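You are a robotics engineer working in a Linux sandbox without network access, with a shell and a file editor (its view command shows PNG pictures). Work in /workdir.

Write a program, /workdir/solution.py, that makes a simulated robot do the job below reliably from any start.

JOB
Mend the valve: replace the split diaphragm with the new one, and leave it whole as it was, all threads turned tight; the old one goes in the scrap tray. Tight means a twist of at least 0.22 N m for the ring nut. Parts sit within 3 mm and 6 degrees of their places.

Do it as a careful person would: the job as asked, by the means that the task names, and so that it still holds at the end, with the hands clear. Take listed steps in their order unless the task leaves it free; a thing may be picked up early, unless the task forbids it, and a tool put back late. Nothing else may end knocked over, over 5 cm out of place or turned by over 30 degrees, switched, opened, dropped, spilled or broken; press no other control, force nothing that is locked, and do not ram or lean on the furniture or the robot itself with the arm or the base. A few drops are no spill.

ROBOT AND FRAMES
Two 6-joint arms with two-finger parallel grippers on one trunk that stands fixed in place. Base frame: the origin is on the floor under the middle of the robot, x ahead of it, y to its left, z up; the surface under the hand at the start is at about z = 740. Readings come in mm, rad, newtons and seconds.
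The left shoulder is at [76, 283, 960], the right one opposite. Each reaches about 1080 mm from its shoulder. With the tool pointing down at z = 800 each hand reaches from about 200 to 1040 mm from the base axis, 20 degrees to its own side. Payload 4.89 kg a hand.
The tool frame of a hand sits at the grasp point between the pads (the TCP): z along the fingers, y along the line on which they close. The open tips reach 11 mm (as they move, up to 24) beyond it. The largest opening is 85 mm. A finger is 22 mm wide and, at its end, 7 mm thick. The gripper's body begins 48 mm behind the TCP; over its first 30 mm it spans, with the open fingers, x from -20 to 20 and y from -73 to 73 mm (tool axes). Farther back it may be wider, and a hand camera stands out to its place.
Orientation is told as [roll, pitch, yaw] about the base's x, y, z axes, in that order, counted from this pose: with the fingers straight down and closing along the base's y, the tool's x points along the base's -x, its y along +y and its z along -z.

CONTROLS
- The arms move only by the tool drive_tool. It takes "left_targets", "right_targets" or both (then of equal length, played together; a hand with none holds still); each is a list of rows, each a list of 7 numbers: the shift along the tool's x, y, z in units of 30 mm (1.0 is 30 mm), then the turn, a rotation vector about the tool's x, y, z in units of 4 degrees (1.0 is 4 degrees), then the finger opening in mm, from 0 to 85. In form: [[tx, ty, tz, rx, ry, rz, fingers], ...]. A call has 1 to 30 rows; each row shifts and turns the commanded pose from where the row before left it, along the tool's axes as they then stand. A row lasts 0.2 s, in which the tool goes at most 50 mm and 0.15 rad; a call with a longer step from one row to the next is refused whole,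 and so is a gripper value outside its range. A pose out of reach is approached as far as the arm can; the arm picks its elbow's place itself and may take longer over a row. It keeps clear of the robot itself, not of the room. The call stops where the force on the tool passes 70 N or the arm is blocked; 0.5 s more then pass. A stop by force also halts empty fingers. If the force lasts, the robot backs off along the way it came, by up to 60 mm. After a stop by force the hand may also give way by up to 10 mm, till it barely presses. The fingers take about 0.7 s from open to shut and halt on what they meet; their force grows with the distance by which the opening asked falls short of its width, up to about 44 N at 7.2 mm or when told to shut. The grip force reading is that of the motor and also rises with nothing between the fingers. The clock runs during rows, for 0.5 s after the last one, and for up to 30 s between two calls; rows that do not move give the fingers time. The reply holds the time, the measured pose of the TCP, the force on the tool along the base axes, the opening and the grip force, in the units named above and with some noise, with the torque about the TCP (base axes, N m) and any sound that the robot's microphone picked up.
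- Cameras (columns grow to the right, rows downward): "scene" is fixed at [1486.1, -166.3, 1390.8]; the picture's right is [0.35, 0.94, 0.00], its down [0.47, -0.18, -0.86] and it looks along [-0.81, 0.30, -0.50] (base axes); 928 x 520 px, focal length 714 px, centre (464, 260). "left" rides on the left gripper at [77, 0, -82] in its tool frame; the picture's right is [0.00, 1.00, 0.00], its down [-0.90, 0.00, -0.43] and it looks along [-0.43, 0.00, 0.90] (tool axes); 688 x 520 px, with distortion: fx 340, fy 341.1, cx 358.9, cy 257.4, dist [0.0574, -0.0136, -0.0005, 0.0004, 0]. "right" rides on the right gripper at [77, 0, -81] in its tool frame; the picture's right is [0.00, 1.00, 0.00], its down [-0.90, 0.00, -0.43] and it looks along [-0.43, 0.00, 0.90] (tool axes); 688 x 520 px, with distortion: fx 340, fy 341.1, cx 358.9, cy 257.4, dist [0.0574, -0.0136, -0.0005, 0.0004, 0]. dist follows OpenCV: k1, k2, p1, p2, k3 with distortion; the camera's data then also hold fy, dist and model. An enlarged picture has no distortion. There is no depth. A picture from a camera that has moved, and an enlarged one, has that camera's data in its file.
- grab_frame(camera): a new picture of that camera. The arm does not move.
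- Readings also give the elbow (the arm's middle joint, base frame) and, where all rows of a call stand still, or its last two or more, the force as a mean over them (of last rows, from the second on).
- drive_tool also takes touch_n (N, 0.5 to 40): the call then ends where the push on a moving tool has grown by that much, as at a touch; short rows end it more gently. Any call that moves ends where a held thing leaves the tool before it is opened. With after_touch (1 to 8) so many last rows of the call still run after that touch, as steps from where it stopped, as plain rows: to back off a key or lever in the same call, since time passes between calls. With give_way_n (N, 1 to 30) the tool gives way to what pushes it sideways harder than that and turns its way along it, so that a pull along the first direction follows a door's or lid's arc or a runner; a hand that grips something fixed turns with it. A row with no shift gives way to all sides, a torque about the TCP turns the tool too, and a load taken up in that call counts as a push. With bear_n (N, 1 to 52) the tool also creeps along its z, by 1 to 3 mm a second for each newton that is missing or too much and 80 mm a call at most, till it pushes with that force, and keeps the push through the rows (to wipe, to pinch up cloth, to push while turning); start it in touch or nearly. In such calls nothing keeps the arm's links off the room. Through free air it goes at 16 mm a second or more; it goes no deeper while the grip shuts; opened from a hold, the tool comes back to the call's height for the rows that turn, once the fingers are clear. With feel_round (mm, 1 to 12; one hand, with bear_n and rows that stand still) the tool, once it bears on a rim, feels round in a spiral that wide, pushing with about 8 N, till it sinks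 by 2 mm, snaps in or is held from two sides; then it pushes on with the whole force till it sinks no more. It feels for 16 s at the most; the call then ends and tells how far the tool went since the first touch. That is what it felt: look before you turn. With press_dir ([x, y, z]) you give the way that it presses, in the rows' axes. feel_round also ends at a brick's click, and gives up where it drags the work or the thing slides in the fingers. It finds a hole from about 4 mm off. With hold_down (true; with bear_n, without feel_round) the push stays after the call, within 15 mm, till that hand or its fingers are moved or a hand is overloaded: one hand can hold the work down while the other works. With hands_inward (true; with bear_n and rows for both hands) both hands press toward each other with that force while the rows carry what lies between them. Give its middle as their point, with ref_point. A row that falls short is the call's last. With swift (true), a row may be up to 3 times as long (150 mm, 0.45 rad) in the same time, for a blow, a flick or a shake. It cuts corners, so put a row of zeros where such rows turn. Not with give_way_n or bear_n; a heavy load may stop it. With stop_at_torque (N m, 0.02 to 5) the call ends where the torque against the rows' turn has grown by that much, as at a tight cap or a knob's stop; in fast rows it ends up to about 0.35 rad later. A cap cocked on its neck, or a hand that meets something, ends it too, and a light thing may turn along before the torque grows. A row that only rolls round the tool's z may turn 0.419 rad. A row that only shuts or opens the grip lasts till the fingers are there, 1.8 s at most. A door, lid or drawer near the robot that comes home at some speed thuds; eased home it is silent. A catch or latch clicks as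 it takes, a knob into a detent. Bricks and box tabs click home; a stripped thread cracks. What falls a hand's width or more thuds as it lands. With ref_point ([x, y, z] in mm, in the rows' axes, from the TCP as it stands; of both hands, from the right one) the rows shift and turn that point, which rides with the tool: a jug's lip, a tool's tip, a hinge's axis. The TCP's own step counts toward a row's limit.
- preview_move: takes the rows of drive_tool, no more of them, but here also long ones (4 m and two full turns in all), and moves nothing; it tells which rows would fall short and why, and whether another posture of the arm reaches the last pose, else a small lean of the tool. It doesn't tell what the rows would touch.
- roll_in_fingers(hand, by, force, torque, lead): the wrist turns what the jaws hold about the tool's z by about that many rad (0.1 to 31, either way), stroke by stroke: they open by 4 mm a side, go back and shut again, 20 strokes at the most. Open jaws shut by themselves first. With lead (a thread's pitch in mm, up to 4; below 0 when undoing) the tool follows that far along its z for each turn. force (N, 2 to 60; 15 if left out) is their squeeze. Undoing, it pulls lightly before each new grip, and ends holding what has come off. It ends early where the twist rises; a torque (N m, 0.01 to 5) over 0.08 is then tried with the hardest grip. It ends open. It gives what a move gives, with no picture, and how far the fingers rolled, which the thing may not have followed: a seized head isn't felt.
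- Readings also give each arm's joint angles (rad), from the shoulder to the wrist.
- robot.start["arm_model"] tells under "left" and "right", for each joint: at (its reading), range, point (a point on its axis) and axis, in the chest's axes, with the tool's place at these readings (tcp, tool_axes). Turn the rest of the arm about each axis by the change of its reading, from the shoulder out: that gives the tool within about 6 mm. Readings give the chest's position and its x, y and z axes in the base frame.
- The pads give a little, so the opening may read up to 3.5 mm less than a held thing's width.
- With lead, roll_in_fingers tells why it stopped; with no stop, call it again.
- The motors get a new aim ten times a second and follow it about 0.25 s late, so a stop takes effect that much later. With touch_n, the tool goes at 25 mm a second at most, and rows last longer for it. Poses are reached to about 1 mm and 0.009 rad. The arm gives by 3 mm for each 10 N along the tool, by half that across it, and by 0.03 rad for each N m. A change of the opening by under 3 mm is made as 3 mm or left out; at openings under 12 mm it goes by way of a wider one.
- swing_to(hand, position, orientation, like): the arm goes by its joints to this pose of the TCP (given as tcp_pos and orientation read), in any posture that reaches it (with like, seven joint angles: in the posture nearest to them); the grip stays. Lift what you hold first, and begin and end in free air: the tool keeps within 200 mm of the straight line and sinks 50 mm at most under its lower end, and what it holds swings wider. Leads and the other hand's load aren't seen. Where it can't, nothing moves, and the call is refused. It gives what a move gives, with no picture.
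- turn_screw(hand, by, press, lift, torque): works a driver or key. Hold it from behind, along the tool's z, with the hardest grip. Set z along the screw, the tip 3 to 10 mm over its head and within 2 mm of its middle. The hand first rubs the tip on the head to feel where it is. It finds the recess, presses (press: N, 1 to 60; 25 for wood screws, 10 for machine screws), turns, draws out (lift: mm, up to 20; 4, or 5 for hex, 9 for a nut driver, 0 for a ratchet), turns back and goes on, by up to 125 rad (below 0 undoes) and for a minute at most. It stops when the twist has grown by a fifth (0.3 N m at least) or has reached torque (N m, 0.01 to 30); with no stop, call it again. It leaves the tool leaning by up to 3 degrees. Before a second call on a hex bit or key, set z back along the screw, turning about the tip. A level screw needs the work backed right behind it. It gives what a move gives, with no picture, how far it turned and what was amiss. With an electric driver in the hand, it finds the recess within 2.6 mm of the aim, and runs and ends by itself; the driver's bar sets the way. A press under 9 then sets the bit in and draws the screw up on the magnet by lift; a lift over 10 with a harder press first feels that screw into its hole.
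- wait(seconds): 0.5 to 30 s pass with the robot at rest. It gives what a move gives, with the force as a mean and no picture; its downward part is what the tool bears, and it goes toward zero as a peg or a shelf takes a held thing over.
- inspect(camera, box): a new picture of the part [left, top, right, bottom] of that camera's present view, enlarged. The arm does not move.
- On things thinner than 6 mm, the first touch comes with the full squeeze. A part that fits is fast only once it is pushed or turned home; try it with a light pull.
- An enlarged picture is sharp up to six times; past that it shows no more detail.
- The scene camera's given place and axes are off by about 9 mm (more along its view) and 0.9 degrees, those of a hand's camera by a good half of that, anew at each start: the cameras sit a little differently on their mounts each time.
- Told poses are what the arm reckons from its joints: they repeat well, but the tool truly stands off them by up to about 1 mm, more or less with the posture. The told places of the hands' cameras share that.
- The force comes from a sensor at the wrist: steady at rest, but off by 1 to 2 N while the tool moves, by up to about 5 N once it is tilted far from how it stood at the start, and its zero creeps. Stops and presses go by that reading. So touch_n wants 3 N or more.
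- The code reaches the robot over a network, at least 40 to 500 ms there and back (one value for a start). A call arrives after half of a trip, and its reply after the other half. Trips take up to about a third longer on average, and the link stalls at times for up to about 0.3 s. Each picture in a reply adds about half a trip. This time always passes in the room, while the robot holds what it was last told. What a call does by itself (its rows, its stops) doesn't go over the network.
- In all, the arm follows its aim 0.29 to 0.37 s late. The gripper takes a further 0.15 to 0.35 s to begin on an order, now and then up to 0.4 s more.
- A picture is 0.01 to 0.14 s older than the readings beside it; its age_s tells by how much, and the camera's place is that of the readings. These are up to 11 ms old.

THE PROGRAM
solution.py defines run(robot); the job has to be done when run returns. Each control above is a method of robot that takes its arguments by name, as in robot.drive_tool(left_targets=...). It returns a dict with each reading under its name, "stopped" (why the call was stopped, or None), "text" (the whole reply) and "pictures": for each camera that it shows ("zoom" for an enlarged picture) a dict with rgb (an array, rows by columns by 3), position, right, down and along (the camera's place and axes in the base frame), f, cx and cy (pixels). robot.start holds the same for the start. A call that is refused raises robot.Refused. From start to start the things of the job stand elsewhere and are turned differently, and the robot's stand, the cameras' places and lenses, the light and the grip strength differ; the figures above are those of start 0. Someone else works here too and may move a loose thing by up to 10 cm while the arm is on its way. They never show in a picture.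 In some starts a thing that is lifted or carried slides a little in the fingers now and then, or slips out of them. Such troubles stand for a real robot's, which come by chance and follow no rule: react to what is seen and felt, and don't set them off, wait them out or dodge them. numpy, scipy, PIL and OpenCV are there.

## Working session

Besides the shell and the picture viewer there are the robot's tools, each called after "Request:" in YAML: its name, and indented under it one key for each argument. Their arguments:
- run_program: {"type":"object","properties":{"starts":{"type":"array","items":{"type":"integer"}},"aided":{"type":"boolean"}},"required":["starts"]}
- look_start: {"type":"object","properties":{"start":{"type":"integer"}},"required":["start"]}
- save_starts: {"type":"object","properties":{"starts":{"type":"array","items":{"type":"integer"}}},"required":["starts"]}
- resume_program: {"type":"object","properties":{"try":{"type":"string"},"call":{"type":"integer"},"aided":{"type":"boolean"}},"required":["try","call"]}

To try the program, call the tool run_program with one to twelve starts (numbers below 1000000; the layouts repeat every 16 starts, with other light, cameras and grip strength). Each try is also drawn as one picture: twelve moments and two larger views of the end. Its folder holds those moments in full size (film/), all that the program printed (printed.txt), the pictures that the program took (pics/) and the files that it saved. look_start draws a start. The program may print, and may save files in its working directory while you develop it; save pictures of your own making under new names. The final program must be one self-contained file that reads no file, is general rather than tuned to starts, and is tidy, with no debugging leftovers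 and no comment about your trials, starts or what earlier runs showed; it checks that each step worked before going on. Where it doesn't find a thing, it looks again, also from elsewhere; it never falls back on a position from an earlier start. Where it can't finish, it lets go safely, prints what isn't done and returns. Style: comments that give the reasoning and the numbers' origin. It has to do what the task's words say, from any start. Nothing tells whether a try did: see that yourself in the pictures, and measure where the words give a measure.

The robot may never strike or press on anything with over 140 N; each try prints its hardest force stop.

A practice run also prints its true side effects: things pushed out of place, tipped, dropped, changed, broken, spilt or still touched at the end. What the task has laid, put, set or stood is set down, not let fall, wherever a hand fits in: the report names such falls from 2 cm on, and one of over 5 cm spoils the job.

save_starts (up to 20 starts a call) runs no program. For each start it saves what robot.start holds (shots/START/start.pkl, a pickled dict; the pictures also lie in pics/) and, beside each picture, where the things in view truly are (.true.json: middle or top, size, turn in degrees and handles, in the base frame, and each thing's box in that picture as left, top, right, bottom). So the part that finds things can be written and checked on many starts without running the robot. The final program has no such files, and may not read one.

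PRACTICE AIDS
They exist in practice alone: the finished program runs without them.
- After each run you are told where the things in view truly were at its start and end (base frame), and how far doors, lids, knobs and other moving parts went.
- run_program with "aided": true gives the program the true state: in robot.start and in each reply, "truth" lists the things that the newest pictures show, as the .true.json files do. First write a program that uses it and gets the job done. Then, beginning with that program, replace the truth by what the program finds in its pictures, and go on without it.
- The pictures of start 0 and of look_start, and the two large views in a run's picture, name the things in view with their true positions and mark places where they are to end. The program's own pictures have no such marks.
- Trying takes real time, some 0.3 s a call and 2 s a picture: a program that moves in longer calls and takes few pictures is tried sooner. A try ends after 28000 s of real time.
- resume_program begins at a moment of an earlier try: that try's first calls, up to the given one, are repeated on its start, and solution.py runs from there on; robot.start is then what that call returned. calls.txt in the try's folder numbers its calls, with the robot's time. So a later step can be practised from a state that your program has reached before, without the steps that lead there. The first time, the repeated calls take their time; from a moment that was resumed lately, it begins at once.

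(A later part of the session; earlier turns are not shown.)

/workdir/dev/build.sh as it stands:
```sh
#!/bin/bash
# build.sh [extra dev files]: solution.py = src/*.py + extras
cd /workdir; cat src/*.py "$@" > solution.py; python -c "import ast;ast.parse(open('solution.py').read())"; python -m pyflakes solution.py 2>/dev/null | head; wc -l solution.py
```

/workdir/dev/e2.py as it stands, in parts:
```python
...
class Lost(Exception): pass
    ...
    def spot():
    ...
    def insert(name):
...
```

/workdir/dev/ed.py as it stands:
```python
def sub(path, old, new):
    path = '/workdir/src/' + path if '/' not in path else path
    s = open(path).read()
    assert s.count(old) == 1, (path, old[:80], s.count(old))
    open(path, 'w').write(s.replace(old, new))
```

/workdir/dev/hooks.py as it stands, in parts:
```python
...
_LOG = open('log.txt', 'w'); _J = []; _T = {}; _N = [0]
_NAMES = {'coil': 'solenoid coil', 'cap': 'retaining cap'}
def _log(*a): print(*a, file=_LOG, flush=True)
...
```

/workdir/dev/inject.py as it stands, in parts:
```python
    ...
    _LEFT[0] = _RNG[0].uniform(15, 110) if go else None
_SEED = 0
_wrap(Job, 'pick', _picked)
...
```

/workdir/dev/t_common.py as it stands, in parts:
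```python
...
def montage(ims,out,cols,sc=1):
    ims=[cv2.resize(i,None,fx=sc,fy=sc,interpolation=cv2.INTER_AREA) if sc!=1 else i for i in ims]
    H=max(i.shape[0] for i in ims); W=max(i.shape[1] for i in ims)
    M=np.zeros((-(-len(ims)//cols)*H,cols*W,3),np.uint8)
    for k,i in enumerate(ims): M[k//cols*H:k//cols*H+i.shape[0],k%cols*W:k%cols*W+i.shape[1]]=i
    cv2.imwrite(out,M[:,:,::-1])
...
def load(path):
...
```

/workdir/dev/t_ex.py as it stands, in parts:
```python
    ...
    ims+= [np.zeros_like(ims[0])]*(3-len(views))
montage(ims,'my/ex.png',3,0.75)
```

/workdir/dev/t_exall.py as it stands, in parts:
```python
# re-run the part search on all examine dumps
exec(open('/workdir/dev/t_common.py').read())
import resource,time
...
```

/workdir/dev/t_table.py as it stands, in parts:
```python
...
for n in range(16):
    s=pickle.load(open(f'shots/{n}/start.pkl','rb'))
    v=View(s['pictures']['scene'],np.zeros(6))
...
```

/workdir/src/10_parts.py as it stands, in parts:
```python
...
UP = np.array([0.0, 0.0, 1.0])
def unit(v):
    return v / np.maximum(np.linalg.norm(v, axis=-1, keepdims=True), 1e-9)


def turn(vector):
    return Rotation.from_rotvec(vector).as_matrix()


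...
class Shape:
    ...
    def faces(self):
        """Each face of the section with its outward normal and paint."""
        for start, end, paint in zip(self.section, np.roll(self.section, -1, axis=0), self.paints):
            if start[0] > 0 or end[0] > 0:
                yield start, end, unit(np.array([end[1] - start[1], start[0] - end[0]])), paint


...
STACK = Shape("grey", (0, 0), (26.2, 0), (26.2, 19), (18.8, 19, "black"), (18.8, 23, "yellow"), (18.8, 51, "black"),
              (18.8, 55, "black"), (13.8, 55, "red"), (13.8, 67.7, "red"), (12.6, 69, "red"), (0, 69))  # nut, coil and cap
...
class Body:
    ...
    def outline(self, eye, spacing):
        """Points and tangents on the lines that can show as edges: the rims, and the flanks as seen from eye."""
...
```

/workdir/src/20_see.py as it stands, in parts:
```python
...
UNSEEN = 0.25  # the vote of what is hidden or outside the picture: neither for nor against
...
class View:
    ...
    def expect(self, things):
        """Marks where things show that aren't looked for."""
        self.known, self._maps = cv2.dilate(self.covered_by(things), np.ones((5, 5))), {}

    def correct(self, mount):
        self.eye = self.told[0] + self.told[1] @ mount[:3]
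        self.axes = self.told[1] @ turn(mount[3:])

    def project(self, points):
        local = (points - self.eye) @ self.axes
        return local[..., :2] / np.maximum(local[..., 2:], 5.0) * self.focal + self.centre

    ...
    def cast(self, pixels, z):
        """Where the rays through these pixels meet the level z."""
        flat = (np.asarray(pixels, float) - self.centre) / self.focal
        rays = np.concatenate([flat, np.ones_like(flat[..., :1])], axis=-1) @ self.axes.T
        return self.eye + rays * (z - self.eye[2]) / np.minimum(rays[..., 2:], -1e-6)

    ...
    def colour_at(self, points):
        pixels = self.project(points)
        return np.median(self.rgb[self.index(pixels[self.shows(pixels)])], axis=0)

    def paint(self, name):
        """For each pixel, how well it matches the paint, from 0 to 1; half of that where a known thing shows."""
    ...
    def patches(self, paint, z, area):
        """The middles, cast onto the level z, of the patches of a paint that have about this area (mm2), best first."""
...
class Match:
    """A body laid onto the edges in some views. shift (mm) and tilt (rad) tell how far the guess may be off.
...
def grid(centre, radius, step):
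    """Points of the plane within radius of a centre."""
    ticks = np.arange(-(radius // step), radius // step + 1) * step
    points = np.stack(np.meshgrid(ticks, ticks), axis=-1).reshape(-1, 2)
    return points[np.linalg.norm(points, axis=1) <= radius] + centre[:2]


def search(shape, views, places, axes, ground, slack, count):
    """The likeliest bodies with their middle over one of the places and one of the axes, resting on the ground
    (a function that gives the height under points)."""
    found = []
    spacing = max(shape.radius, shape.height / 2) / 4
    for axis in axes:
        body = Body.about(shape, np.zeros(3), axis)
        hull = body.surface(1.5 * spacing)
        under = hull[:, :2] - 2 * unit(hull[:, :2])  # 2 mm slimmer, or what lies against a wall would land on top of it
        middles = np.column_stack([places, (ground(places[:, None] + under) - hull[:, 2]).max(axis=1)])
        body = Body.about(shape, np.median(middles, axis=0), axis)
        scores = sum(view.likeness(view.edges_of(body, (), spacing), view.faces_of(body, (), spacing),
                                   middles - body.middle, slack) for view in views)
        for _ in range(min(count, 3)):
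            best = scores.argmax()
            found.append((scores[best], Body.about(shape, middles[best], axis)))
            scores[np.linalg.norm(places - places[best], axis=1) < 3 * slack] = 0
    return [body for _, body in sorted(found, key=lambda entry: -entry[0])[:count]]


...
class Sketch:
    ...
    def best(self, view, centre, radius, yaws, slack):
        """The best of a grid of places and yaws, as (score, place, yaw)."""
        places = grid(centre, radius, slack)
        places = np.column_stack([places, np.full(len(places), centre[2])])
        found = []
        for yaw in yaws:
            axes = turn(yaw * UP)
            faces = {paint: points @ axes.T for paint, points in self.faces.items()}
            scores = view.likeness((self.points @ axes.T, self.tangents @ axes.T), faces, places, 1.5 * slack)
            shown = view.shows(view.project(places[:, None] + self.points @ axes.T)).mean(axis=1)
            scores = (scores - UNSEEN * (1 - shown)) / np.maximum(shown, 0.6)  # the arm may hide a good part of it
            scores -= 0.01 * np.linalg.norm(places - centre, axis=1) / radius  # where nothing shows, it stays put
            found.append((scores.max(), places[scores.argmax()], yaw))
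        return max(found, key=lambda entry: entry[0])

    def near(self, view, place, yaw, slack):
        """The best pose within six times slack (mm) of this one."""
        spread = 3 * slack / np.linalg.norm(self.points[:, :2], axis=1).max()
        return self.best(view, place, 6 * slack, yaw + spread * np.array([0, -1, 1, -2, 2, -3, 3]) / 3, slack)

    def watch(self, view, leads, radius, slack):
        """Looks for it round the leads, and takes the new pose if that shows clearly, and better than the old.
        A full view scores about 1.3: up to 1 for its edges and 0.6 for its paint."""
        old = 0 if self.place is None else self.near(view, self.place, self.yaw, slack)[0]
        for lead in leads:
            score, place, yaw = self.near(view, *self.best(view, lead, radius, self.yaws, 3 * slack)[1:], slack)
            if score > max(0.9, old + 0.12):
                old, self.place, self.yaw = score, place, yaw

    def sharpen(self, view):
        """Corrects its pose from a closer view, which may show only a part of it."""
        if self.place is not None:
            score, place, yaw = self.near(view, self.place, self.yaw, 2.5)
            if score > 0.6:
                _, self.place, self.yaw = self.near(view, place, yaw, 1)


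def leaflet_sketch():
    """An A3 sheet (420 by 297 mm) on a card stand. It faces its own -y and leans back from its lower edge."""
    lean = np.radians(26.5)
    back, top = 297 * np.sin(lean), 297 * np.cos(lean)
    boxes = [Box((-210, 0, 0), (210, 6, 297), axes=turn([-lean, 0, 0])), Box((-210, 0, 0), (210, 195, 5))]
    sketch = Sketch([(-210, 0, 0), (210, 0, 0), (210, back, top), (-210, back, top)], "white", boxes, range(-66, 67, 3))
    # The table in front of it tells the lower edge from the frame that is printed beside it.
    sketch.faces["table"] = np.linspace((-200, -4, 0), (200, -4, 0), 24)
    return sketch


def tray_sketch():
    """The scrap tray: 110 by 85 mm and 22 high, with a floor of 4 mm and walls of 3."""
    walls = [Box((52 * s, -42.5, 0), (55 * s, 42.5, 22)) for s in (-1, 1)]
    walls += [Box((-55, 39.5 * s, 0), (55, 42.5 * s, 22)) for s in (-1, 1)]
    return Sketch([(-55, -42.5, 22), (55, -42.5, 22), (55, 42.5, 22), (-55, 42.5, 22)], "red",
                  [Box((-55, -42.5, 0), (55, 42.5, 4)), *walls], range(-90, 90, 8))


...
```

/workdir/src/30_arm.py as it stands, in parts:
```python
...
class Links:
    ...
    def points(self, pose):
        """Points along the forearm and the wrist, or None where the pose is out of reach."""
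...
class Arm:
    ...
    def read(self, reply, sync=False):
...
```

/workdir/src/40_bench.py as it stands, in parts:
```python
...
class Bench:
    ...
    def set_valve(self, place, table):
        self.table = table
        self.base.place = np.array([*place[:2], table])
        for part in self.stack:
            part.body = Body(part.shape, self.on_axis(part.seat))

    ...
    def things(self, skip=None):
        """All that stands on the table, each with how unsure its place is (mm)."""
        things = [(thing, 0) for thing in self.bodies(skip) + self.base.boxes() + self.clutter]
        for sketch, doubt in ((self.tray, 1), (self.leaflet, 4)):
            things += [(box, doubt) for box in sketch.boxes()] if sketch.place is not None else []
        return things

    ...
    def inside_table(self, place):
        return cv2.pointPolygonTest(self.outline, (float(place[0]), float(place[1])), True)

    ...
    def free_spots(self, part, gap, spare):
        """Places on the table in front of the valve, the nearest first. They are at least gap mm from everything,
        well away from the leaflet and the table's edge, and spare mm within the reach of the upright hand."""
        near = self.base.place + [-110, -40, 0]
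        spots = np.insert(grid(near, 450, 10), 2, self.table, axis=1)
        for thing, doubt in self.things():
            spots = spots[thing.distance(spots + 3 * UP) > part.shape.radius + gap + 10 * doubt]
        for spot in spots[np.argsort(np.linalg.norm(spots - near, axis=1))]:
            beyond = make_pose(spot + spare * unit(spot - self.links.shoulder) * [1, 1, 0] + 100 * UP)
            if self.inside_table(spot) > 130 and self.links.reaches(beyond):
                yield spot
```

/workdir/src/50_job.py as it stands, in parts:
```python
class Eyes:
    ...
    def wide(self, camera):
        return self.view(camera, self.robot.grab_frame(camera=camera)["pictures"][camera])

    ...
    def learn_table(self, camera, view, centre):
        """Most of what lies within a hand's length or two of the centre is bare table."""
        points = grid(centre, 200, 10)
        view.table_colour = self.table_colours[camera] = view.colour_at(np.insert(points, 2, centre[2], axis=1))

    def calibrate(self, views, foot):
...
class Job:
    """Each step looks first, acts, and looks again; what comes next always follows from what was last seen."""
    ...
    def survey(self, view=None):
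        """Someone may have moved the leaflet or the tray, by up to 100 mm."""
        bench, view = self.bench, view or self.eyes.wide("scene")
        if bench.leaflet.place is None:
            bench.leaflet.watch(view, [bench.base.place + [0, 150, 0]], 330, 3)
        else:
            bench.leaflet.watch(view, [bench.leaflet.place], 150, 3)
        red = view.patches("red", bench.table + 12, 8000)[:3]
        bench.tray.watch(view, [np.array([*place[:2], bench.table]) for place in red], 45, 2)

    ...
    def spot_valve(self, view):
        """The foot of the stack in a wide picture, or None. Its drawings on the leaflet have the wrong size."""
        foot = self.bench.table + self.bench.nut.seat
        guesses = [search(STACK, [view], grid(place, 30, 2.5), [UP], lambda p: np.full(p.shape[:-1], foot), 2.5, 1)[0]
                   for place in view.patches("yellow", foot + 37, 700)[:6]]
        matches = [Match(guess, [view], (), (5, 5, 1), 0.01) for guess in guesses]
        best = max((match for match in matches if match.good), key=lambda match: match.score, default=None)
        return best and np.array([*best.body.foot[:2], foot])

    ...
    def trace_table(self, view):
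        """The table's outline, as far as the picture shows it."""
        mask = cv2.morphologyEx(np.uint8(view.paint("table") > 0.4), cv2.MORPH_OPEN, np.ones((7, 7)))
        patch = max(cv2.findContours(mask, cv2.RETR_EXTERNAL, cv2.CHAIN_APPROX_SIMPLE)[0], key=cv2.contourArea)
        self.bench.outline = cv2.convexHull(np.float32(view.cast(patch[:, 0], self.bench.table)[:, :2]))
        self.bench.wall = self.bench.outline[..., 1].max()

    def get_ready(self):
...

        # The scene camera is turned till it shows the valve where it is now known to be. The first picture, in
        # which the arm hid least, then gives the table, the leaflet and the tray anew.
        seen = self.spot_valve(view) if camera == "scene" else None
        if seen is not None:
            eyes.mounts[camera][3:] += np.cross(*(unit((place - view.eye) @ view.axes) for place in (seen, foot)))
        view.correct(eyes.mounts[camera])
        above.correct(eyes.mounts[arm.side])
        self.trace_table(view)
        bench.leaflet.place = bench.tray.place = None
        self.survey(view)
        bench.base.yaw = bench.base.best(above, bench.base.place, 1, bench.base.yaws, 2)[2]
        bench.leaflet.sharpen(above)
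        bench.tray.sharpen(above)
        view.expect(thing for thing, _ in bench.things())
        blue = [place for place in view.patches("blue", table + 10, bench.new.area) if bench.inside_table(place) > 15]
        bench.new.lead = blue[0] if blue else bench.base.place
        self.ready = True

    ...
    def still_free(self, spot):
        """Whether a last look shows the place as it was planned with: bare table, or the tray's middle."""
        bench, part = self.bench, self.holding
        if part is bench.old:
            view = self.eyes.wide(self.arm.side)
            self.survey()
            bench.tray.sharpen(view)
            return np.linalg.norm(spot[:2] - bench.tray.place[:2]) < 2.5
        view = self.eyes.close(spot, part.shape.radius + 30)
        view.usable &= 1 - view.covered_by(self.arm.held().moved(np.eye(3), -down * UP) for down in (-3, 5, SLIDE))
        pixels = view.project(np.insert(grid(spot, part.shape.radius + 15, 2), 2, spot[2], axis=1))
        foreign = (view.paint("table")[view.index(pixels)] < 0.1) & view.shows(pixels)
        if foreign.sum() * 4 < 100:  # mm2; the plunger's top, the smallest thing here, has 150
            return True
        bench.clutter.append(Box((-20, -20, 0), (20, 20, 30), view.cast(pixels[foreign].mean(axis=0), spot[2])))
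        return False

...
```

```bash
cd /workdir; cat > dev/t_first.py <<'E'
exec(open('/workdir/dev/t_common.py').read())
import json,time
class Fake:
    def __init__(s,start): s.start=start
    def grab_frame(s,camera): return s.start
def truth(n):
    d={}
    for c in ('scene','left','right'):
        tr=json.load(open(f'shots/{n}/pics/000_{c}.true.json')); tr=tr if isinstance(tr,list) else tr.get('things',tr)
        d.update({t['name']:t for t in tr if 'centre' in t})
    return d
T={}
for n in list(range(16))+list(range(1000,1060)):
    for k,v in truth(n).items(): T.setdefault(n%16,{}).setdefault(k,v)
for n in map(int,sys.argv[1:]):
    s=pickle.load(open(f'shots/{n}/start.pkl','rb')); j=Job(Fake(s)); b=j.bench; tr={**T[n%16],**truth(n)}
    view=j.eyes.wide('scene'); j.eyes.learn_table('scene',view,np.array([700,80,740.]))
    foot=j.spot_valve(view)
    if foot is None: print(n,'NO VALVE'); continue
    true=np.array([*tr['retaining cap']['centre'][:2],786.]); b.set_valve(true,740)
    j.eyes.mounts['scene'][3:] += np.cross(*(unit((place - view.eye) @ view.axes) for place in (foot, true))); view.correct(j.eyes.mounts['scene'])
    j.trace_table(view); j.survey(view)
    out=f"{n} valve err {np.linalg.norm(foot-true):.0f} wall {b.wall-true[1]-460:.0f} right {b.outline[...,1].min()-true[1]+390:.0f} xmin {b.outline[...,0].min():.0f} xmax {b.outline[...,0].max():.0f} in {b.inside_table(true):.0f}"
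    for sk,name,back,per in ((b.leaflet,'leaflet',96,360),(b.tray,'scrap tray',0,180)):
        t=tr.get(name)
        if sk.place is None: out+=f' {name} NONE'
        elif t: out+=f" {name} {np.linalg.norm((sk.place+turn(sk.yaw*UP)@[0,back,0]-t['centre'])[:2]):.0f} y{(np.degrees(sk.yaw)-t['yaw']+per/2)%per-per/2:.0f}"
    view.expect(thing for thing,_ in b.things())
    blue=[p for p in view.patches('blue',750,b.new.area) if b.inside_table(p)>15]
    out+=f" blue {[round(np.linalg.norm((p-tr['new diaphragm']['centre'])[:2])) for p in blue[:3]]} table {view.table_colour}"
    print(out,flush=True)
E
python dev/t_first.py $(seq 1000 1029) > /tmp/a.txt 2>&1 & python dev/t_first.py $(seq 1030 1059) > /tmp/b.txt 2>&1; wait; cat /tmp/a.txt /tmp/b.txt
```

```text
1000 valve err 31 wall 1 right -4 xmin 195 xmax 1373 in 290 leaflet 6 y-1 scrap tray 2 y-1 blue [4] table [115. 133. 155.]
1001 valve err 20 wall 4 right 4 xmin 204 xmax 1192 in 306 leaflet 4 y0 scrap tray 16 y1 blue [16] table [108. 131. 154.]
1002 valve err 23 wall -10 right 5 xmin 256 xmax 1108 in 118 leaflet 4 y-2 scrap tray 7 y-0 blue [10] table [110. 128. 147.]
1003 valve err 1 wall 12 right -5 xmin 236 xmax 1087 in 89 leaflet 7 y1 scrap tray 2 y1 blue [7] table [139. 169. 210.]
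1004 valve err 9 wall -4 right 2 xmin 204 xmax 1057 in 158 leaflet 2 y-1 scrap tray 4 y1 blue [9] table [109. 121. 137.]
1005 valve err 7 wall 1 right -2 xmin 253 xmax 1111 in 118 leaflet 3 y-0 scrap tray 6 y1 blue [7] table [121. 143. 170.]
1006 valve err 1 wall -2 right -6 xmin 255 xmax 1247 in 102 leaflet 3 y-0 scrap tray 7 y0 blue [7] table [108. 121. 141.]
1007 valve err 32 wall 15 right -13 xmin 170 xmax 1263 in 210 leaflet 11 y1 scrap tray 22 y-1 blue [7] table [ 90. 112. 136.]
1008 valve err 21 wall -0 right -0 xmin 238 xmax 1319 in 254 leaflet 9 y-1 scrap tray 3 y1 blue [10] table [122. 137. 156.]
1009 valve err 22 wall 11 right -3 xmin 234 xmax 1165 in 78 leaflet 8 y0 scrap tray 4 y-1 blue [2] table [115. 140. 170.]
1010 valve err 39 wall -1 right 3 xmin 249 xmax 1410 in 253 leaflet 4 y-2 scrap tray 3 y-2 blue [4] table [136. 159. 183.]
1011 valve err 10 wall -9 right 4 xmin 223 xmax 1069 in 70 leaflet 4 y-1 scrap tray 16 y1 blue [14] table [120. 144. 170.]
1012 valve err 15 wall 9 right -8 xmin 191 xmax 1415 in 347 leaflet 7 y-1 scrap tray 2 y-1 blue [8] table [ 95. 109. 124.]
1013 valve err 17 wall 15 right -6 xmin 224 xmax 1339 in 303 leaflet 8 y0 scrap tray 7 y-2 blue [2] table [115. 139. 168.]
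1014 valve err 22 wall 8 right -7 xmin 233 xmax 1268 in 236 leaflet 8 y0 scrap tray 4 y0 blue [2] table [ 94. 113. 137.]
1015 valve err 7 wall -20 right -5 xmin 177 xmax 1037 in 152 leaflet 8 y0 scrap tray 5 y-1 blue [2] table [140. 168. 198.]
1016 valve err 11 wall -15 right 1 xmin 197 xmax 1180 in 201 leaflet 3 y-2 scrap tray 5 y-1 blue [7] table [130. 150. 175.]
1017 valve err 4 wall 8 right -3 xmin 192 xmax 1267 in 300 leaflet 7 y-1 scrap tray 4 y-1 blue [4] table [105. 119. 135.]
1018 valve err 13 wall -9 right 7 xmin 260 xmax 1134 in 160 leaflet 2 y-2 scrap tray 7 y-2 blue [11] table [139. 164. 194.]
1019 valve err 12 wall -7 right -2 xmin 251 xmax 1350 in 216 leaflet 5 y-1 scrap tray 9 y1 blue [6] table [117. 131. 144.]
1020 valve err 17 wall -2 right -2 xmin 203 xmax 1213 in 178 leaflet 5 y-0 scrap tray 4 y-1 blue [7] table [116. 137. 162.]
1021 valve err 6 wall 0 right -3 xmin 248 xmax 1408 in 284 leaflet 7 y-2 scrap tray 2 y-1 blue [6] table [137. 157. 171.]
1022 valve err 19 wall -7 right -6 xmin 251 xmax 1420 in 262 leaflet 4 y-1 scrap tray 6 y0 blue [6] table [102. 127. 156.]
1023 valve err 6 wall -1 right -1 xmin 200 xmax 1189 in 242 leaflet 4 y1 scrap tray 8 y1 blue [9] table [103. 123. 145.]
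1024 valve err 21 wall 4 right -10 xmin 229 xmax 1062 in 120 leaflet 7 y1 scrap tray 5 y1 blue [1] table [109. 120. 137.]
1025 valve err 11 wall -7 right -31 xmin 354 xmax 1536 in 335 leaflet 3 y2 scrap tray 3 y-1 blue [4] table [134. 148. 164.]
1026 valve err 11 wall 1 right -4 xmin 249 xmax 1376 in 206 leaflet 4 y-0 scrap tray 6 y-0 blue [7] table [112. 130. 142.]
1027 valve err 5 wall 10 right -6 xmin 201 xmax 1117 in 112 leaflet 5 y1 scrap tray 4 y1 blue [6] table [113. 134. 159.]
1028 valve err 8 wall -1 right -0 xmin 192 xmax 1238 in 227 leaflet 4 y-2 scrap tray 3 y-1 blue [6] table [129. 151. 176.]
1029 valve err 12 wall -3 right 6 xmin 253 xmax 1103 in 148 leaflet 4 y-1 scrap tray 12 y0 blue [11] table [127. 140. 157.]
1030 valve err 23 wall -131 right -3 xmin 238 xmax 1011 in 65 leaflet 8 y0 scrap tray 2 y0 blue [4] table [125. 141. 164.]
1031 valve err 4 wall -4 right -2 xmin 190 xmax 1290 in 268 leaflet 6 y0 scrap tray 3 y1 blue [5] table [102. 118. 136.]
1032 valve err 17 wall 9 right -9 xmin 184 xmax 1098 in 165 leaflet 8 y1 scrap tray 5 y-1 blue [6] table [116. 140. 164.]
1033 valve err 19 wall -157 right 3 xmin 203 xmax 1107 in 217 leaflet 2 y-1 scrap tray 12 y1 blue [10] table [ 96. 112. 134.]
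1034 valve err 16 wall -35 right 2 xmin 258 xmax 1129 in 206 leaflet 4 y-2 scrap tray 7 y-0 blue [10] table [107. 120. 138.]
1035 valve err 15 wall 1 right 1 xmin 252 xmax 1148 in 81 leaflet 6 y-0 scrap tray 5 y1 blue [4] table [149. 167. 184.]
1036 valve err 1 wall 17 right -14 xmin 186 xmax 1398 in 256 leaflet 4 y0 scrap tray 5 y3 blue [7] table [116. 136. 155.]
1037 valve err 13 wall -2 right -7 xmin 247 xmax 1128 in 107 leaflet 2 y0 scrap tray 5 y1 blue [7] table [136. 154. 172.]
1038 valve err 13 wall 7 right -18 xmin 237 xmax 1483 in 308 leaflet 7 y-0 scrap tray 1 y0 blue [4] table [100. 118. 143.]
1039 valve err 10 wall 14 right -4 xmin 184 xmax 1177 in 204 leaflet 7 y-0 scrap tray 2 y-1 blue [5] table [124. 139. 153.]
1040 valve err 21 wall -9 right -7 xmin 242 xmax 1418 in 222 leaflet 8 y-0 scrap tray 5 y1 blue [10] table [110. 125. 149.]
1041 valve err 7 wall 7 right 0 xmin 243 xmax 1134 in 81 leaflet 8 y0 scrap tray 2 y1 blue [3] table [100. 122. 153.]
1042 valve err 6 wall -1 right -5 xmin 258 xmax 1254 in 97 leaflet 4 y0 scrap tray 5 y2 blue [8] table [105. 123. 142.]
1043 valve err 14 wall -3 right -0 xmin 206 xmax 1157 in 126 leaflet 3 y-0 scrap tray 3 y1 blue [8] table [110. 130. 147.]
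1044 NO VALVE
1045 valve err 2 wall 2 right 0 xmin 261 xmax 1257 in 151 leaflet 5 y0 scrap tray 10 y2 blue [9] table [132. 151. 171.]
1046 valve err 15 wall 6 right -8 xmin 229 xmax 1189 in 133 leaflet 7 y1 scrap tray 6 y0 blue [3] table [102. 123. 150.]
1047 valve err 41 wall -6 right 4 xmin 207 xmax 1314 in 325 leaflet 3 y-1 scrap tray 9 y-1 blue [6] table [110. 125. 136.]
1048 valve err 16 wall 9 right -3 xmin 186 xmax 1060 in 178 leaflet 6 y-0 scrap tray 2 y-1 blue [5] table [122. 143. 170.]
1049 valve err 16 wall -12 right 8 xmin 213 xmax 1229 in 171 leaflet 149 y1 scrap tray 13 y-3 blue [11] table [121. 142. 169.]
1050 valve err 7 wall -80 right -7 xmin 232 xmax 1112 in 188 leaflet 6 y0 scrap tray 4 y-0 blue [4] table [120. 139. 162.]
1051 valve err 3 wall -2 right -2 xmin 251 xmax 1328 in 214 leaflet 4 y0 scrap tray 13 y1 blue [10] table [131. 154. 181.]
1052 valve err 21 wall 12 right -14 xmin 205 xmax 1433 in 277 leaflet 5 y0 scrap tray 10 y1 blue [11] table [121. 144. 172.]
1053 valve err 22 wall 11 right -10 xmin 222 xmax 1327 in 267 leaflet 7 y0 scrap tray 4 y-1 blue [5] table [122. 138. 152.]
1054 valve err 7 wall 12 right -11 xmin 223 xmax 1225 in 130 leaflet 7 y-0 scrap tray 5 y0 blue [3] table [114. 130. 152.]
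1055 valve err 37 wall -7 right 3 xmin 197 xmax 1446 in 387 leaflet 2 y-1 scrap tray 8 y1 blue [7] table [113. 127. 145.]
1056 valve err 15 wall -3 right -0 xmin 254 xmax 1281 in 120 leaflet 2 y-0 scrap tray 3 y1 blue [7] table [112. 131. 152.]
1057 valve err 9 wall -3 right -2 xmin 250 xmax 1172 in 92 leaflet 5 y-1 scrap tray 8 y-1 blue [8] table [131. 155. 182.]
1058 valve err 21 wall 3 right 0 xmin 258 xmax 1247 in 135 leaflet 7 y-1 scrap tray 5 y-0 blue [6] table [122. 136. 157.]
1059 valve err 9 wall 5 right -10 xmin 193 xmax 1111 in 100 leaflet 8 y0 scrap tray 2 y1 blue [4] table [183. 203. 227.]
```

```bash
cd /workdir; cat > /tmp/v.py <<'E'
src=open('/workdir/dev/t_first.py').read().split("for n in map(int")[0]; exec(src)
ims=[]
for n in (1030,1033,1044,1049,1050,1025):
    s=pickle.load(open(f'shots/{n}/start.pkl','rb')); j=Job(Fake(s))
    view=j.eyes.wide('scene'); j.eyes.learn_table('scene',view,np.array([700,80,740.]))
    im=view.rgb.copy(); m=np.uint8(view.paint('table')>0.4); cv2.drawContours(im,cv2.findContours(cv2.morphologyEx(m, cv2.MORPH_OPEN, np.ones((7, 7))),cv2.RETR_LIST,cv2.CHAIN_APPROX_NONE)[0],-1,(0,255,0),1)
    im[view.usable==0]//=2; ims.append(im)
    if n==1044:
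        for place in view.patches("yellow", 823, 700)[:8]:
            g=search(STACK, [view], grid(place, 30, 2.5), [UP], lambda p: np.full(p.shape[:-1], 786), 2.5, 1)[0]
            m=Match(g,[view],(),(5,5,1),0.01); print(place,m.body.foot,m.support,m.colour,m.score)
montage(ims,'my/ex.png',2,0.85)
E
python /tmp/v.py
```

```text
[910.55 167.91 823.  ] [894.84 170.02 783.61] 0.4361986578080213 0.6821912144670877 66.2176969350176
[-203.95   64.64  823.  ] [-218.78   60.68  782.94] 0.3082413334738301 0.34909212791228533 2.4339700300202245
[901.04 332.19 823.  ] [931.34 326.25 786.27] 0.19111521426298259 0.21163249843488946 -27.46453451931167
```

View /workdir/my/ex.png

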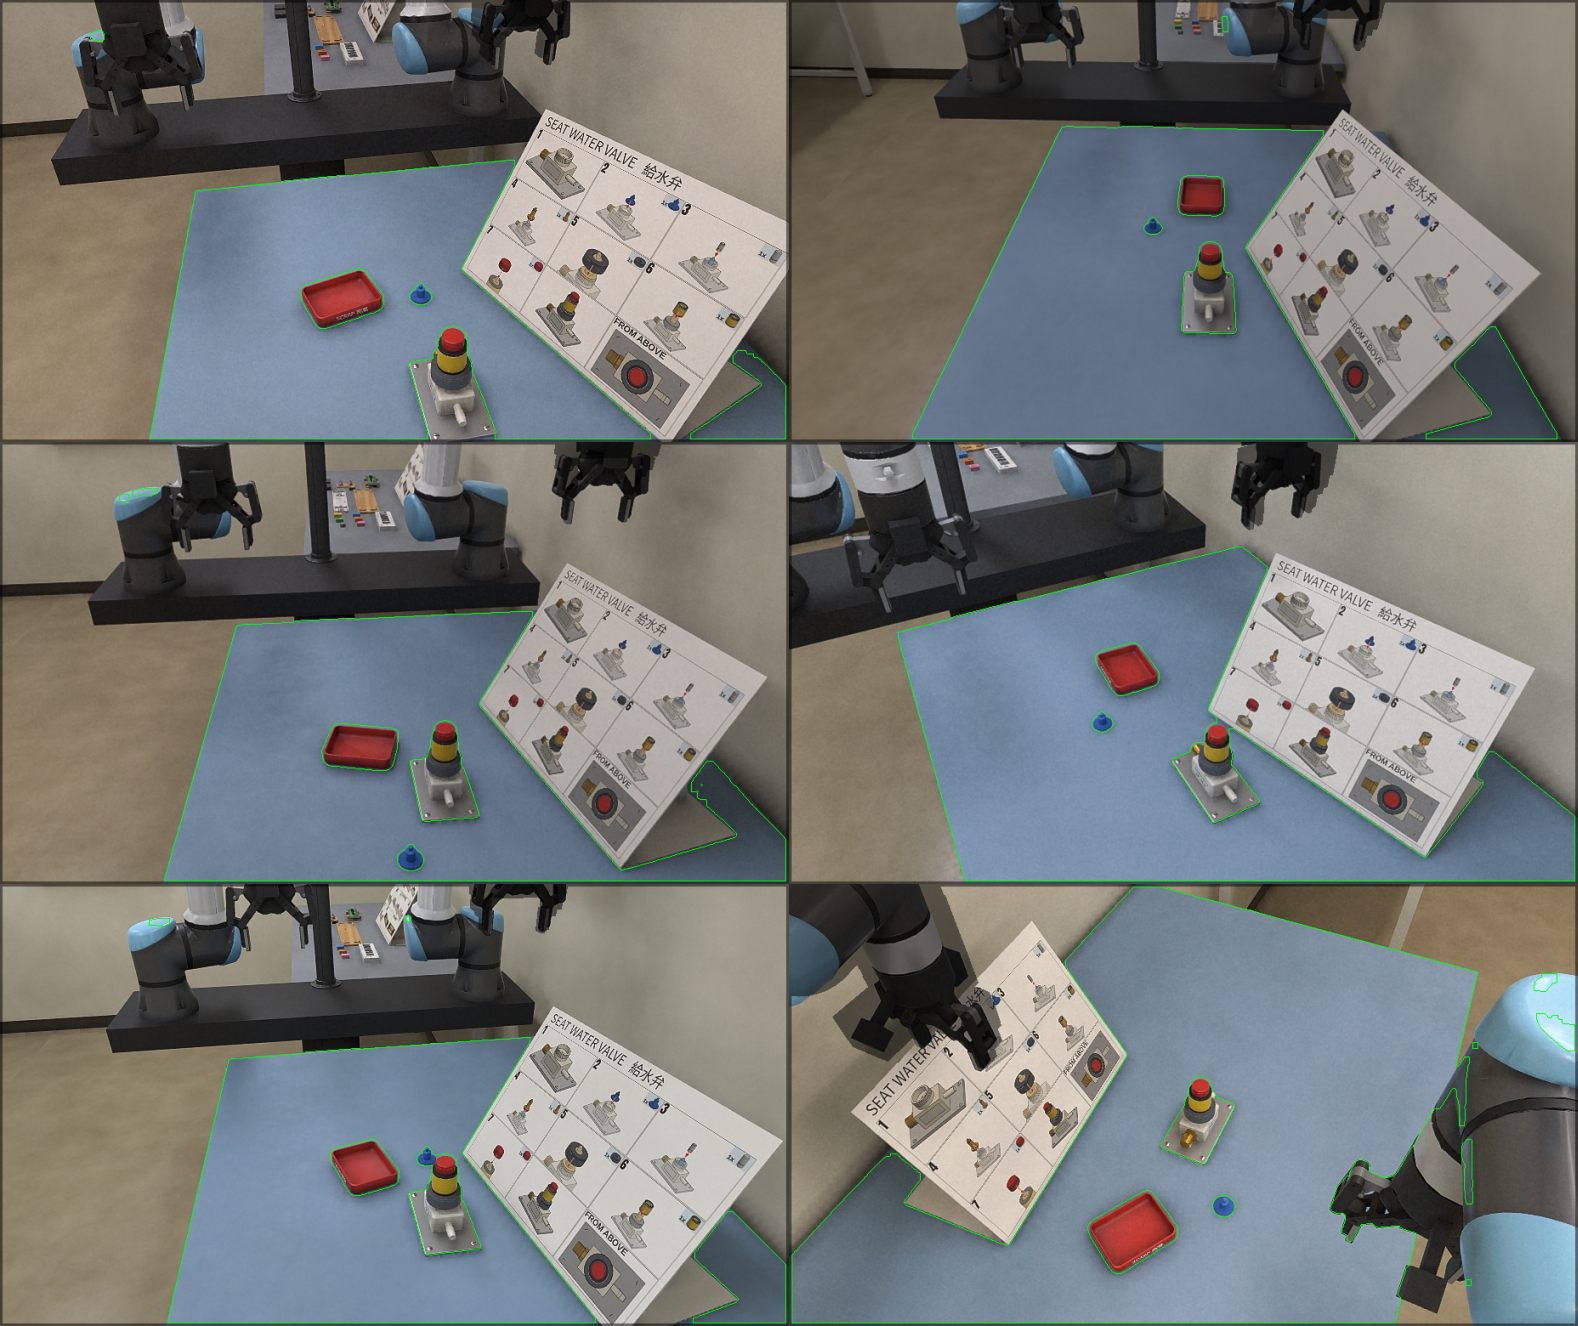

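```bash
cd /workdir; cat > /tmp/e4.py <<'E'
exec(open('/workdir/dev/ed.py').read())
sub('50_job.py','''        """The table's outline, as far as the picture shows it."""
        mask = cv2.morphologyEx(np.uint8(view.paint("table") > 0.4), cv2.MORPH_OPEN, np.ones((7, 7)))
        patch = max(cv2.findContours(mask, cv2.RETR_EXTERNAL, cv2.CHAIN_APPROX_SIMPLE)[0], key=cv2.contourArea)
        self.bench.outline = cv2.convexHull(np.float32(view.cast(patch[:, 0], self.bench.table)[:, :2]))
        self.bench.wall = self.bench.outline[..., 1].max()
''','''        """The table's outline, as far as the picture shows it; the things on it join what they cut apart."""
        bench = self.bench
        view.expect([])
        bare = cv2.morphologyEx(np.uint8(view.paint("table") > 0.4), cv2.MORPH_OPEN, np.ones((7, 7)))
        view.expect(thing for thing, _ in bench.things())
        labels = cv2.connectedComponents(bare | cv2.dilate(view.known, np.ones((15, 15))))[1] * bare
        pixels = np.argwhere(labels == np.bincount(labels[bare > 0]).argmax())[:, ::-1]
        bench.outline = cv2.convexHull(np.float32(view.cast(cv2.convexHull(np.int32(pixels))[:, 0], bench.table)[:, :2]))
        bench.wall = bench.outline[..., 1].max()
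''')
sub('50_job.py','''        self.trace_table(view)
        bench.leaflet.place = bench.tray.place = None
        self.survey(view)
''','''        bench.leaflet.place = bench.tray.place = None
        self.survey(view)
        self.trace_table(view)
''')
sub('50_job.py','''        view.expect(thing for thing, _ in bench.things())
        blue''','''        blue''')
sub('50_job.py','''for match in matches if match.good), key''','''for match in matches if match.likely), key''')
E
python /tmp/e4.py; sed -i 's/j.trace_table(view); j.survey(view)/j.survey(view); j.trace_table(view)/' dev/t_first.py; python dev/t_first.py 1030 1033 1034 1044 1049 1050 1025 1015
cat > /tmp/v.py <<'E'
src=open('/workdir/dev/t_first.py').read().split("for n in map(int")[0]; exec(src)
n=1049
s=pickle.load(open(f'shots/{n}/start.pkl','rb')); j=Job(Fake(s)); b=j.bench
view=j.eyes.wide('scene'); j.eyes.learn_table('scene',view,np.array([700,80,740.]))
b.set_valve(j.spot_valve(view),740); j.survey(view); print(b.leaflet.place,np.degrees(b.leaflet.yaw),truth(n).get('leaflet'),T[9]['leaflet'])
im=view.rgb.copy()
for u,v in view.project(b.leaflet.place+b.leaflet.points@turn(b.leaflet.yaw*UP).T): cv2.circle(im,(int(u),int(v)),2,(0,255,0),-1)
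montage([im],'my/ex.png',1)
E
python /tmp/v.py
```

```text
1030 valve err 23 wall 3 right -3 xmin 238 xmax 1043 in 65 leaflet 8 y0 scrap tray 2 y0 blue [4] table [125. 141. 164.]
1033 valve err 19 wall -7 right 3 xmin 203 xmax 1107 in 246 leaflet 2 y-1 scrap tray 12 y1 blue [10] table [ 96. 112. 134.]
1034 valve err 16 wall -5 right 2 xmin 258 xmax 1169 in 206 leaflet 4 y-2 scrap tray 7 y-0 blue [10] table [107. 120. 138.]
1044 valve err 46 wall -13 right 16 xmin 203 xmax 1068 in 172 leaflet 3 y-2 scrap tray 9 y3 blue [3] table [107. 122. 144.]
1049 valve err 16 wall -12 right 8 xmin 213 xmax 1229 in 171 leaflet 149 y1 scrap tray 13 y-3 blue [11] table [121. 142. 169.]
1050 valve err 7 wall 3 right -7 xmin 232 xmax 1147 in 188 leaflet 6 y0 scrap tray 4 y-0 blue [4] table [120. 139. 162.]
1025 valve err 11 wall -7 right -31 xmin 354 xmax 1536 in 335 leaflet 3 y2 scrap tray 3 y-1 blue [4] table [134. 148. 164.]
1015 valve err 7 wall 5 right -5 xmin 177 xmax 1082 in 152 leaflet 8 y0 scrap tray 5 y-1 blue [2] table [140. 168. 198.]
[894.05 299.57 740.  ] 14.288268069075869 {'name': 'leaflet', 'centre': [879.0, 405.0, 873.0], 'size': [420.0, 193.0, 265.0], 'yaw': 17.0, 'tilt': 0, 'foot_top_z': [740.0, 1005.0], 'box': [668, 205, 721, 413]} {'name': 'leaflet', 'centre': [878.0, 406.0, 873.0], 'size': [420.0, 193.0, 265.0], 'yaw': 17.0, 'tilt': 0, 'foot_top_z': [740.0, 1005.0], 'box': [617, 240, 722, 464]}
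```

View /workdir/my/ex.png

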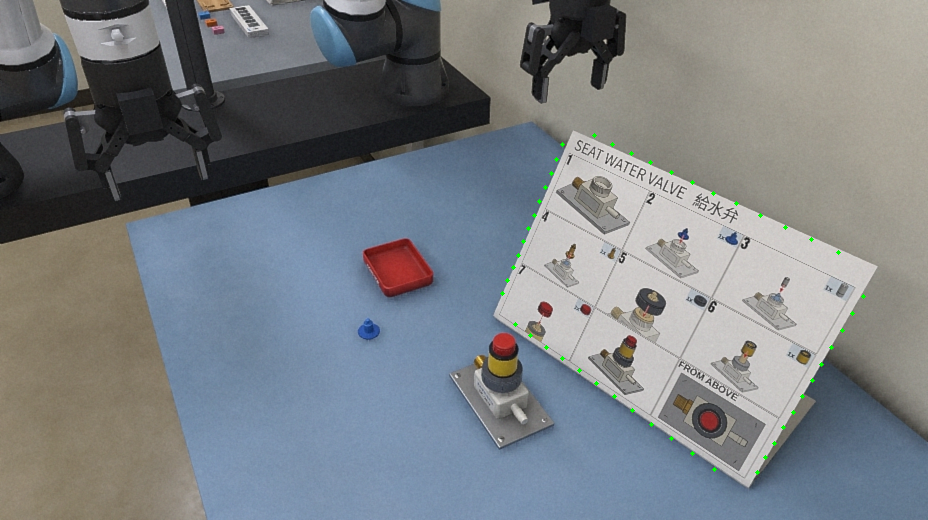

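```bash
cd /workdir; cat > /tmp/e5.py <<'E'
exec(open('/workdir/dev/ed.py').read())
sub('20_see.py','''def search(shape,''','''def level_grid(centre, radius, step):
    """Points in space, level with a centre and within radius of it."""
    return np.insert(grid(centre, radius, step), 2, centre[2], axis=1)


def search(shape,''')
sub('20_see.py','''        places = grid(centre, radius, slack)
        places = np.column_stack([places, np.full(len(places), centre[2])])
        found = []
''','''        places, found = level_grid(centre, radius, slack), []
''')
sub('20_see.py','''        for lead in leads:
            score, place, yaw = self.near(view, *self.best(view, lead, radius, self.yaws, 3 * slack)[1:], slack)
            if score > max(0.9, old + 0.12):
                old, self.place, self.yaw = score, place, yaw
''','''        rough = sorted((self.best(view, lead, radius, self.yaws, 3 * slack) for lead in leads), key=lambda entry: -entry[0])
        score, place, yaw = max((self.near(view, *entry[1:], slack) for entry in rough[:6]), key=lambda entry: entry[0],
                                default=(0, None, None))
        if score > max(0.9, old + 0.12):
            self.place, self.yaw = place, yaw
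''')
sub('50_job.py','''            bench.leaflet.watch(view, [bench.base.place + [0, 150, 0]], 330, 3)
        else:
            bench.leaflet.watch(view, [bench.leaflet.place], 150, 3)
''','''            bench.leaflet.watch(view, level_grid(bench.base.place + [0, 150, 0], 300, 100), 72, 3)
        else:
            bench.leaflet.watch(view, level_grid(bench.leaflet.place, 100, 100), 72, 3)
''')
sub('50_job.py','''        points = grid(centre, 200, 10)
        view.table_colour = self.table_colours[camera] = view.colour_at(np.insert(points, 2, centre[2], axis=1))
''','''        view.table_colour = self.table_colours[camera] = view.colour_at(level_grid(centre, 200, 10))
''')
sub('50_job.py','''view.project(np.insert(grid(spot, part.shape.radius + 15, 2), 2, spot[2], axis=1))''','''view.project(level_grid(spot, part.shape.radius + 15, 2))''')
sub('40_bench.py','''np.insert(grid(near, 450, 10), 2, self.table, axis=1)''','''level_grid(near, 450, 10)''')
E
python /tmp/e5.py; time python dev/t_first.py 1049 1025 1007 1044; python dev/t_first.py $(seq 1000 1029) > /tmp/a.txt 2>&1 & python dev/t_first.py $(seq 1030 1059) > /tmp/b.txt 2>&1; wait; cat /tmp/a.txt /tmp/b.txt | awk '{print $6}' | sort -n | sed -n '1p;$p'; cat /tmp/a.txt /tmp/b.txt | awk '{print $16}' | sort -n | tail -3;  cat /tmp/a.txt /tmp/b.txt | grep -c NO; sed -i 's/^_SEED = 0/_SEED = 1/' dev/inject.py; dev/build.sh dev/hooks.py dev/inject.py
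```

```text
1049 valve err 16 wall -12 right 8 xmin 213 xmax 1229 in 171 leaflet 149 y-0 scrap tray 13 y-3 blue [11] table [121. 142. 169.]
1025 valve err 11 wall -7 right -31 xmin 354 xmax 1536 in 335 leaflet 3 y2 scrap tray 3 y-1 blue [4] table [134. 148. 164.]
1007 valve err 32 wall 15 right -13 xmin 170 xmax 1263 in 210 leaflet 11 y1 scrap tray 22 y-1 blue [7] table [ 90. 112. 136.]
1044 valve err 46 wall -13 right 16 xmin 203 xmax 1068 in 172 leaflet 3 y-2 scrap tray 9 y3 blue [3] table [107. 122. 144.]
-15
18
144
148
149
0
1732 solution.py
real	0m17.378s
user	0m16.244s
sys	0m1.033s
```

```bash
cd /workdir; cat /tmp/a.txt /tmp/b.txt | awk '$16>30{print $1}'; cat > /tmp/v.py <<'E'
src=open('/workdir/dev/t_first.py').read().split("for n in map(int")[0]; exec(src)
ims=[]
for n in map(int,sys.argv[1:]):
    s=pickle.load(open(f'shots/{n}/start.pkl','rb')); j=Job(Fake(s)); b=j.bench; tr={**T[n%16],**truth(n)}
    view=j.eyes.wide('scene'); j.eyes.learn_table('scene',view,np.array([700,80,740.]))
    foot=j.spot_valve(view); true=np.array([*tr['retaining cap']['centre'][:2],786.]); b.set_valve(true,740)
    j.eyes.mounts['scene'][3:] += np.cross(*(unit((place - view.eye) @ view.axes) for place in (foot, true))); view.correct(j.eyes.mounts['scene'])
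    j.survey(view); L=b.leaflet; t=tr['leaflet']; y=np.radians(t['yaw']); p=np.array([*t['centre'][:2],740])-turn(y*UP)@[0,96,0]
    print(n,L.near(view,L.place,L.yaw,3),L.near(view,p,y,3))
    im=view.rgb.copy(); im[view.usable==0]//=2
    for (sc,pl,yw),c in ((L.near(view,L.place,L.yaw,3),(255,0,0)),(L.near(view,p,y,3),(0,255,0))):
        for u,v in view.project(pl+L.points@turn(yw*UP).T): cv2.circle(im,(int(u),int(v)),2,c,-1)
    ims.append(im)
montage(ims,'my/ex.png',2,0.9)
E
python /tmp/v.py $(cat /tmp/a.txt /tmp/b.txt | awk '$16>30{print $1}')
```

```text
1018
1049
1054
1018 (np.float64(1.308229549891419), array([1088.,  274.,  740.]), np.float64(0.19434582943809833)) (np.float64(1.2550509745875995), array([940.96, 247.1 , 740.  ]), np.float64(0.17217331348071088))
1049 (np.float64(1.27437375222483), array([1050.,  354.,  740.]), np.float64(0.2893151341865735)) (np.float64(1.2247655792037644), array([904.07, 313.19, 740.  ]), np.float64(0.25943977608042734))
1054 (np.float64(1.1229564390182496), array([1033.,  237.,  740.]), np.float64(-0.18192376385189546)) (np.float64(1.0823988424292013), array([897.33, 261.46, 740.  ]), np.float64(-0.18695499078563585))
```

View /workdir/my/ex.png

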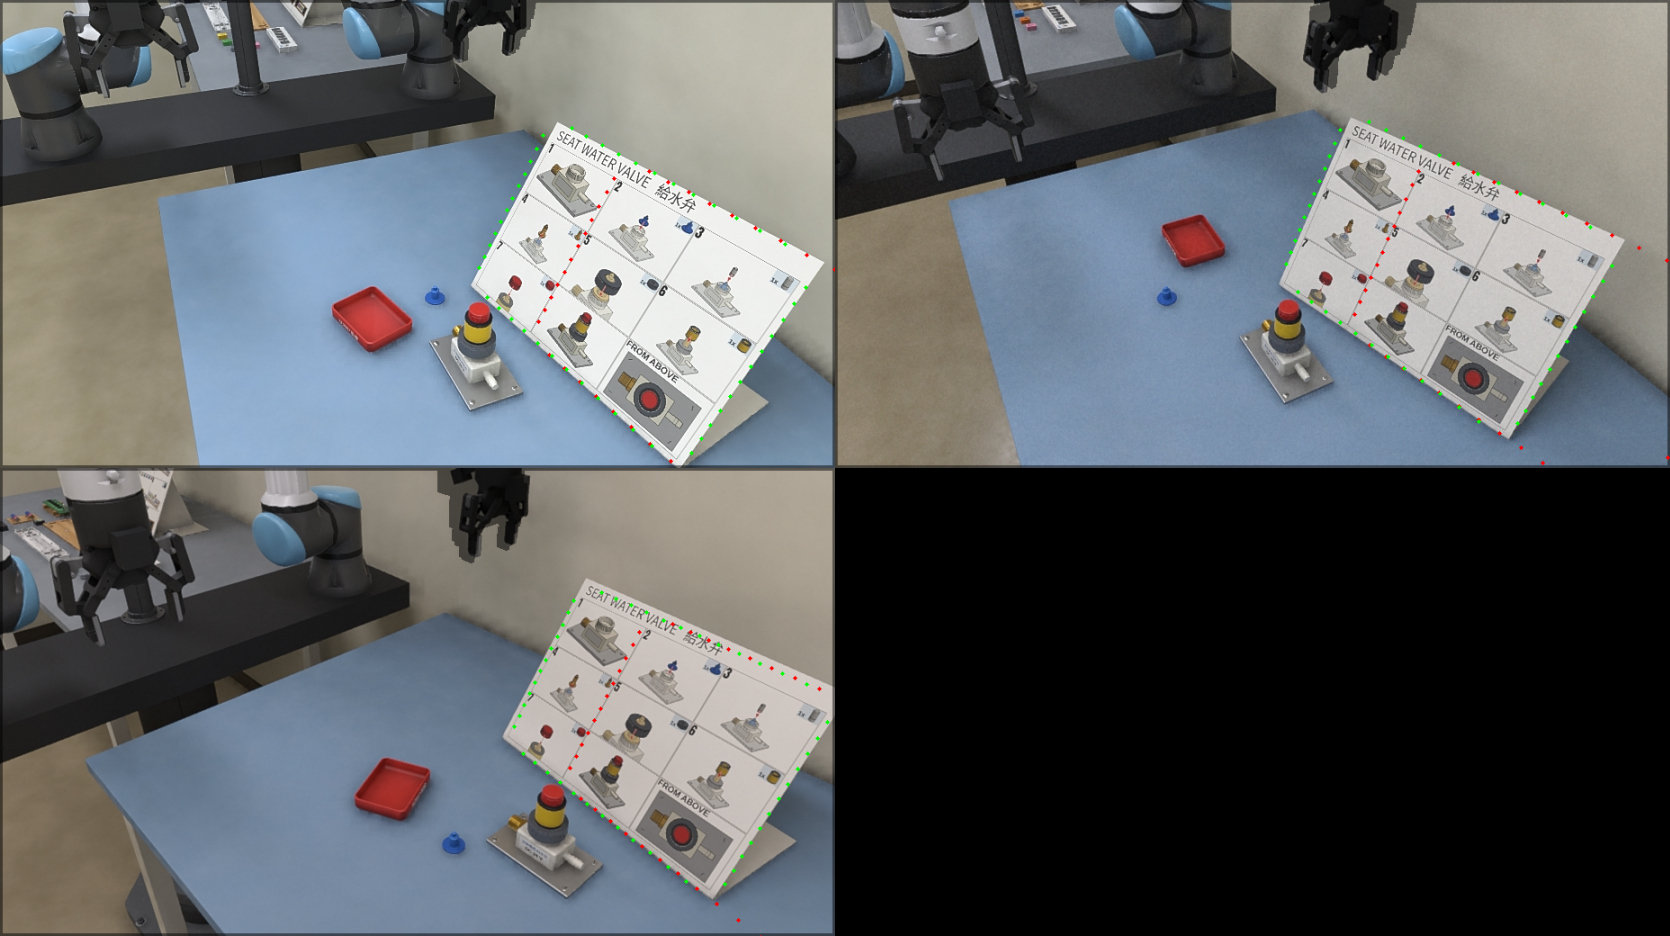

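```bash
cd /workdir; cat > /tmp/e6.py <<'E'
exec(open('/workdir/dev/ed.py').read())
sub('20_see.py','''            scores = (scores - UNSEEN * (1 - shown)) / np.maximum(shown, 0.6)  # the arm may hide a good part of it
''','''            scores += (0.75 - UNSEEN) * (1 - shown)  # the arm may hide a good part of it, which then scores middling
''')
sub('20_see.py','''            if score > 0.6:''','''            if score > 0.8:''')
sub('20_see.py','''    # The table in front of it tells the lower edge from the frame that is printed beside it.
    sketch.faces["table"] = np.linspace((-200, -4, 0), (200, -4, 0), 24)
''','''    # The table that shows in front of it and beside it tells its edges from the lines that are printed on it.
    beside = [np.linspace((x, 0, 0), (x, back / 3, top / 3), 8) for x in (-216, 216)]
    sketch.faces["table"] = np.vstack([np.linspace((-200, -4, 0), (200, -4, 0), 24), *beside])
''')
E
python /tmp/e6.py; python dev/t_first.py $(seq 1000 1029) > /tmp/a.txt 2>&1 & python dev/t_first.py $(seq 1030 1059) > /tmp/b.txt 2>&1; wait; cat /tmp/a.txt /tmp/b.txt | awk '{print $6}' | sort -n | sed -n '1p;$p'; cat /tmp/a.txt /tmp/b.txt | awk '{print $16}' | sort -n | tail -3;  cat /tmp/a.txt /tmp/b.txt | grep  NO; python /tmp/v.py 1018 1049 1054; dev/build.sh dev/hooks.py dev/inject.py
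```

```text
-15
18
9
9
11
1018 (np.float64(1.2591367922226588), array([942., 247., 740.]), np.float64(0.16950169826569256)) (np.float64(1.2266247073809307), array([940.96, 247.1 , 740.  ]), np.float64(0.17217331348071088))
1049 (np.float64(1.2178375587860744), array([905., 312., 740.]), np.float64(0.2493773222129465)) (np.float64(1.2246678350369133), array([904.07, 313.19, 740.  ]), np.float64(0.25943977608042734))
1054 (np.float64(1.0153366663058598), array([897., 262., 740.]), np.float64(-0.18192376385189546)) (np.float64(0.9993039624443455), array([897.33, 261.46, 740.  ]), np.float64(-0.18695499078563585))
1733 solution.py
```

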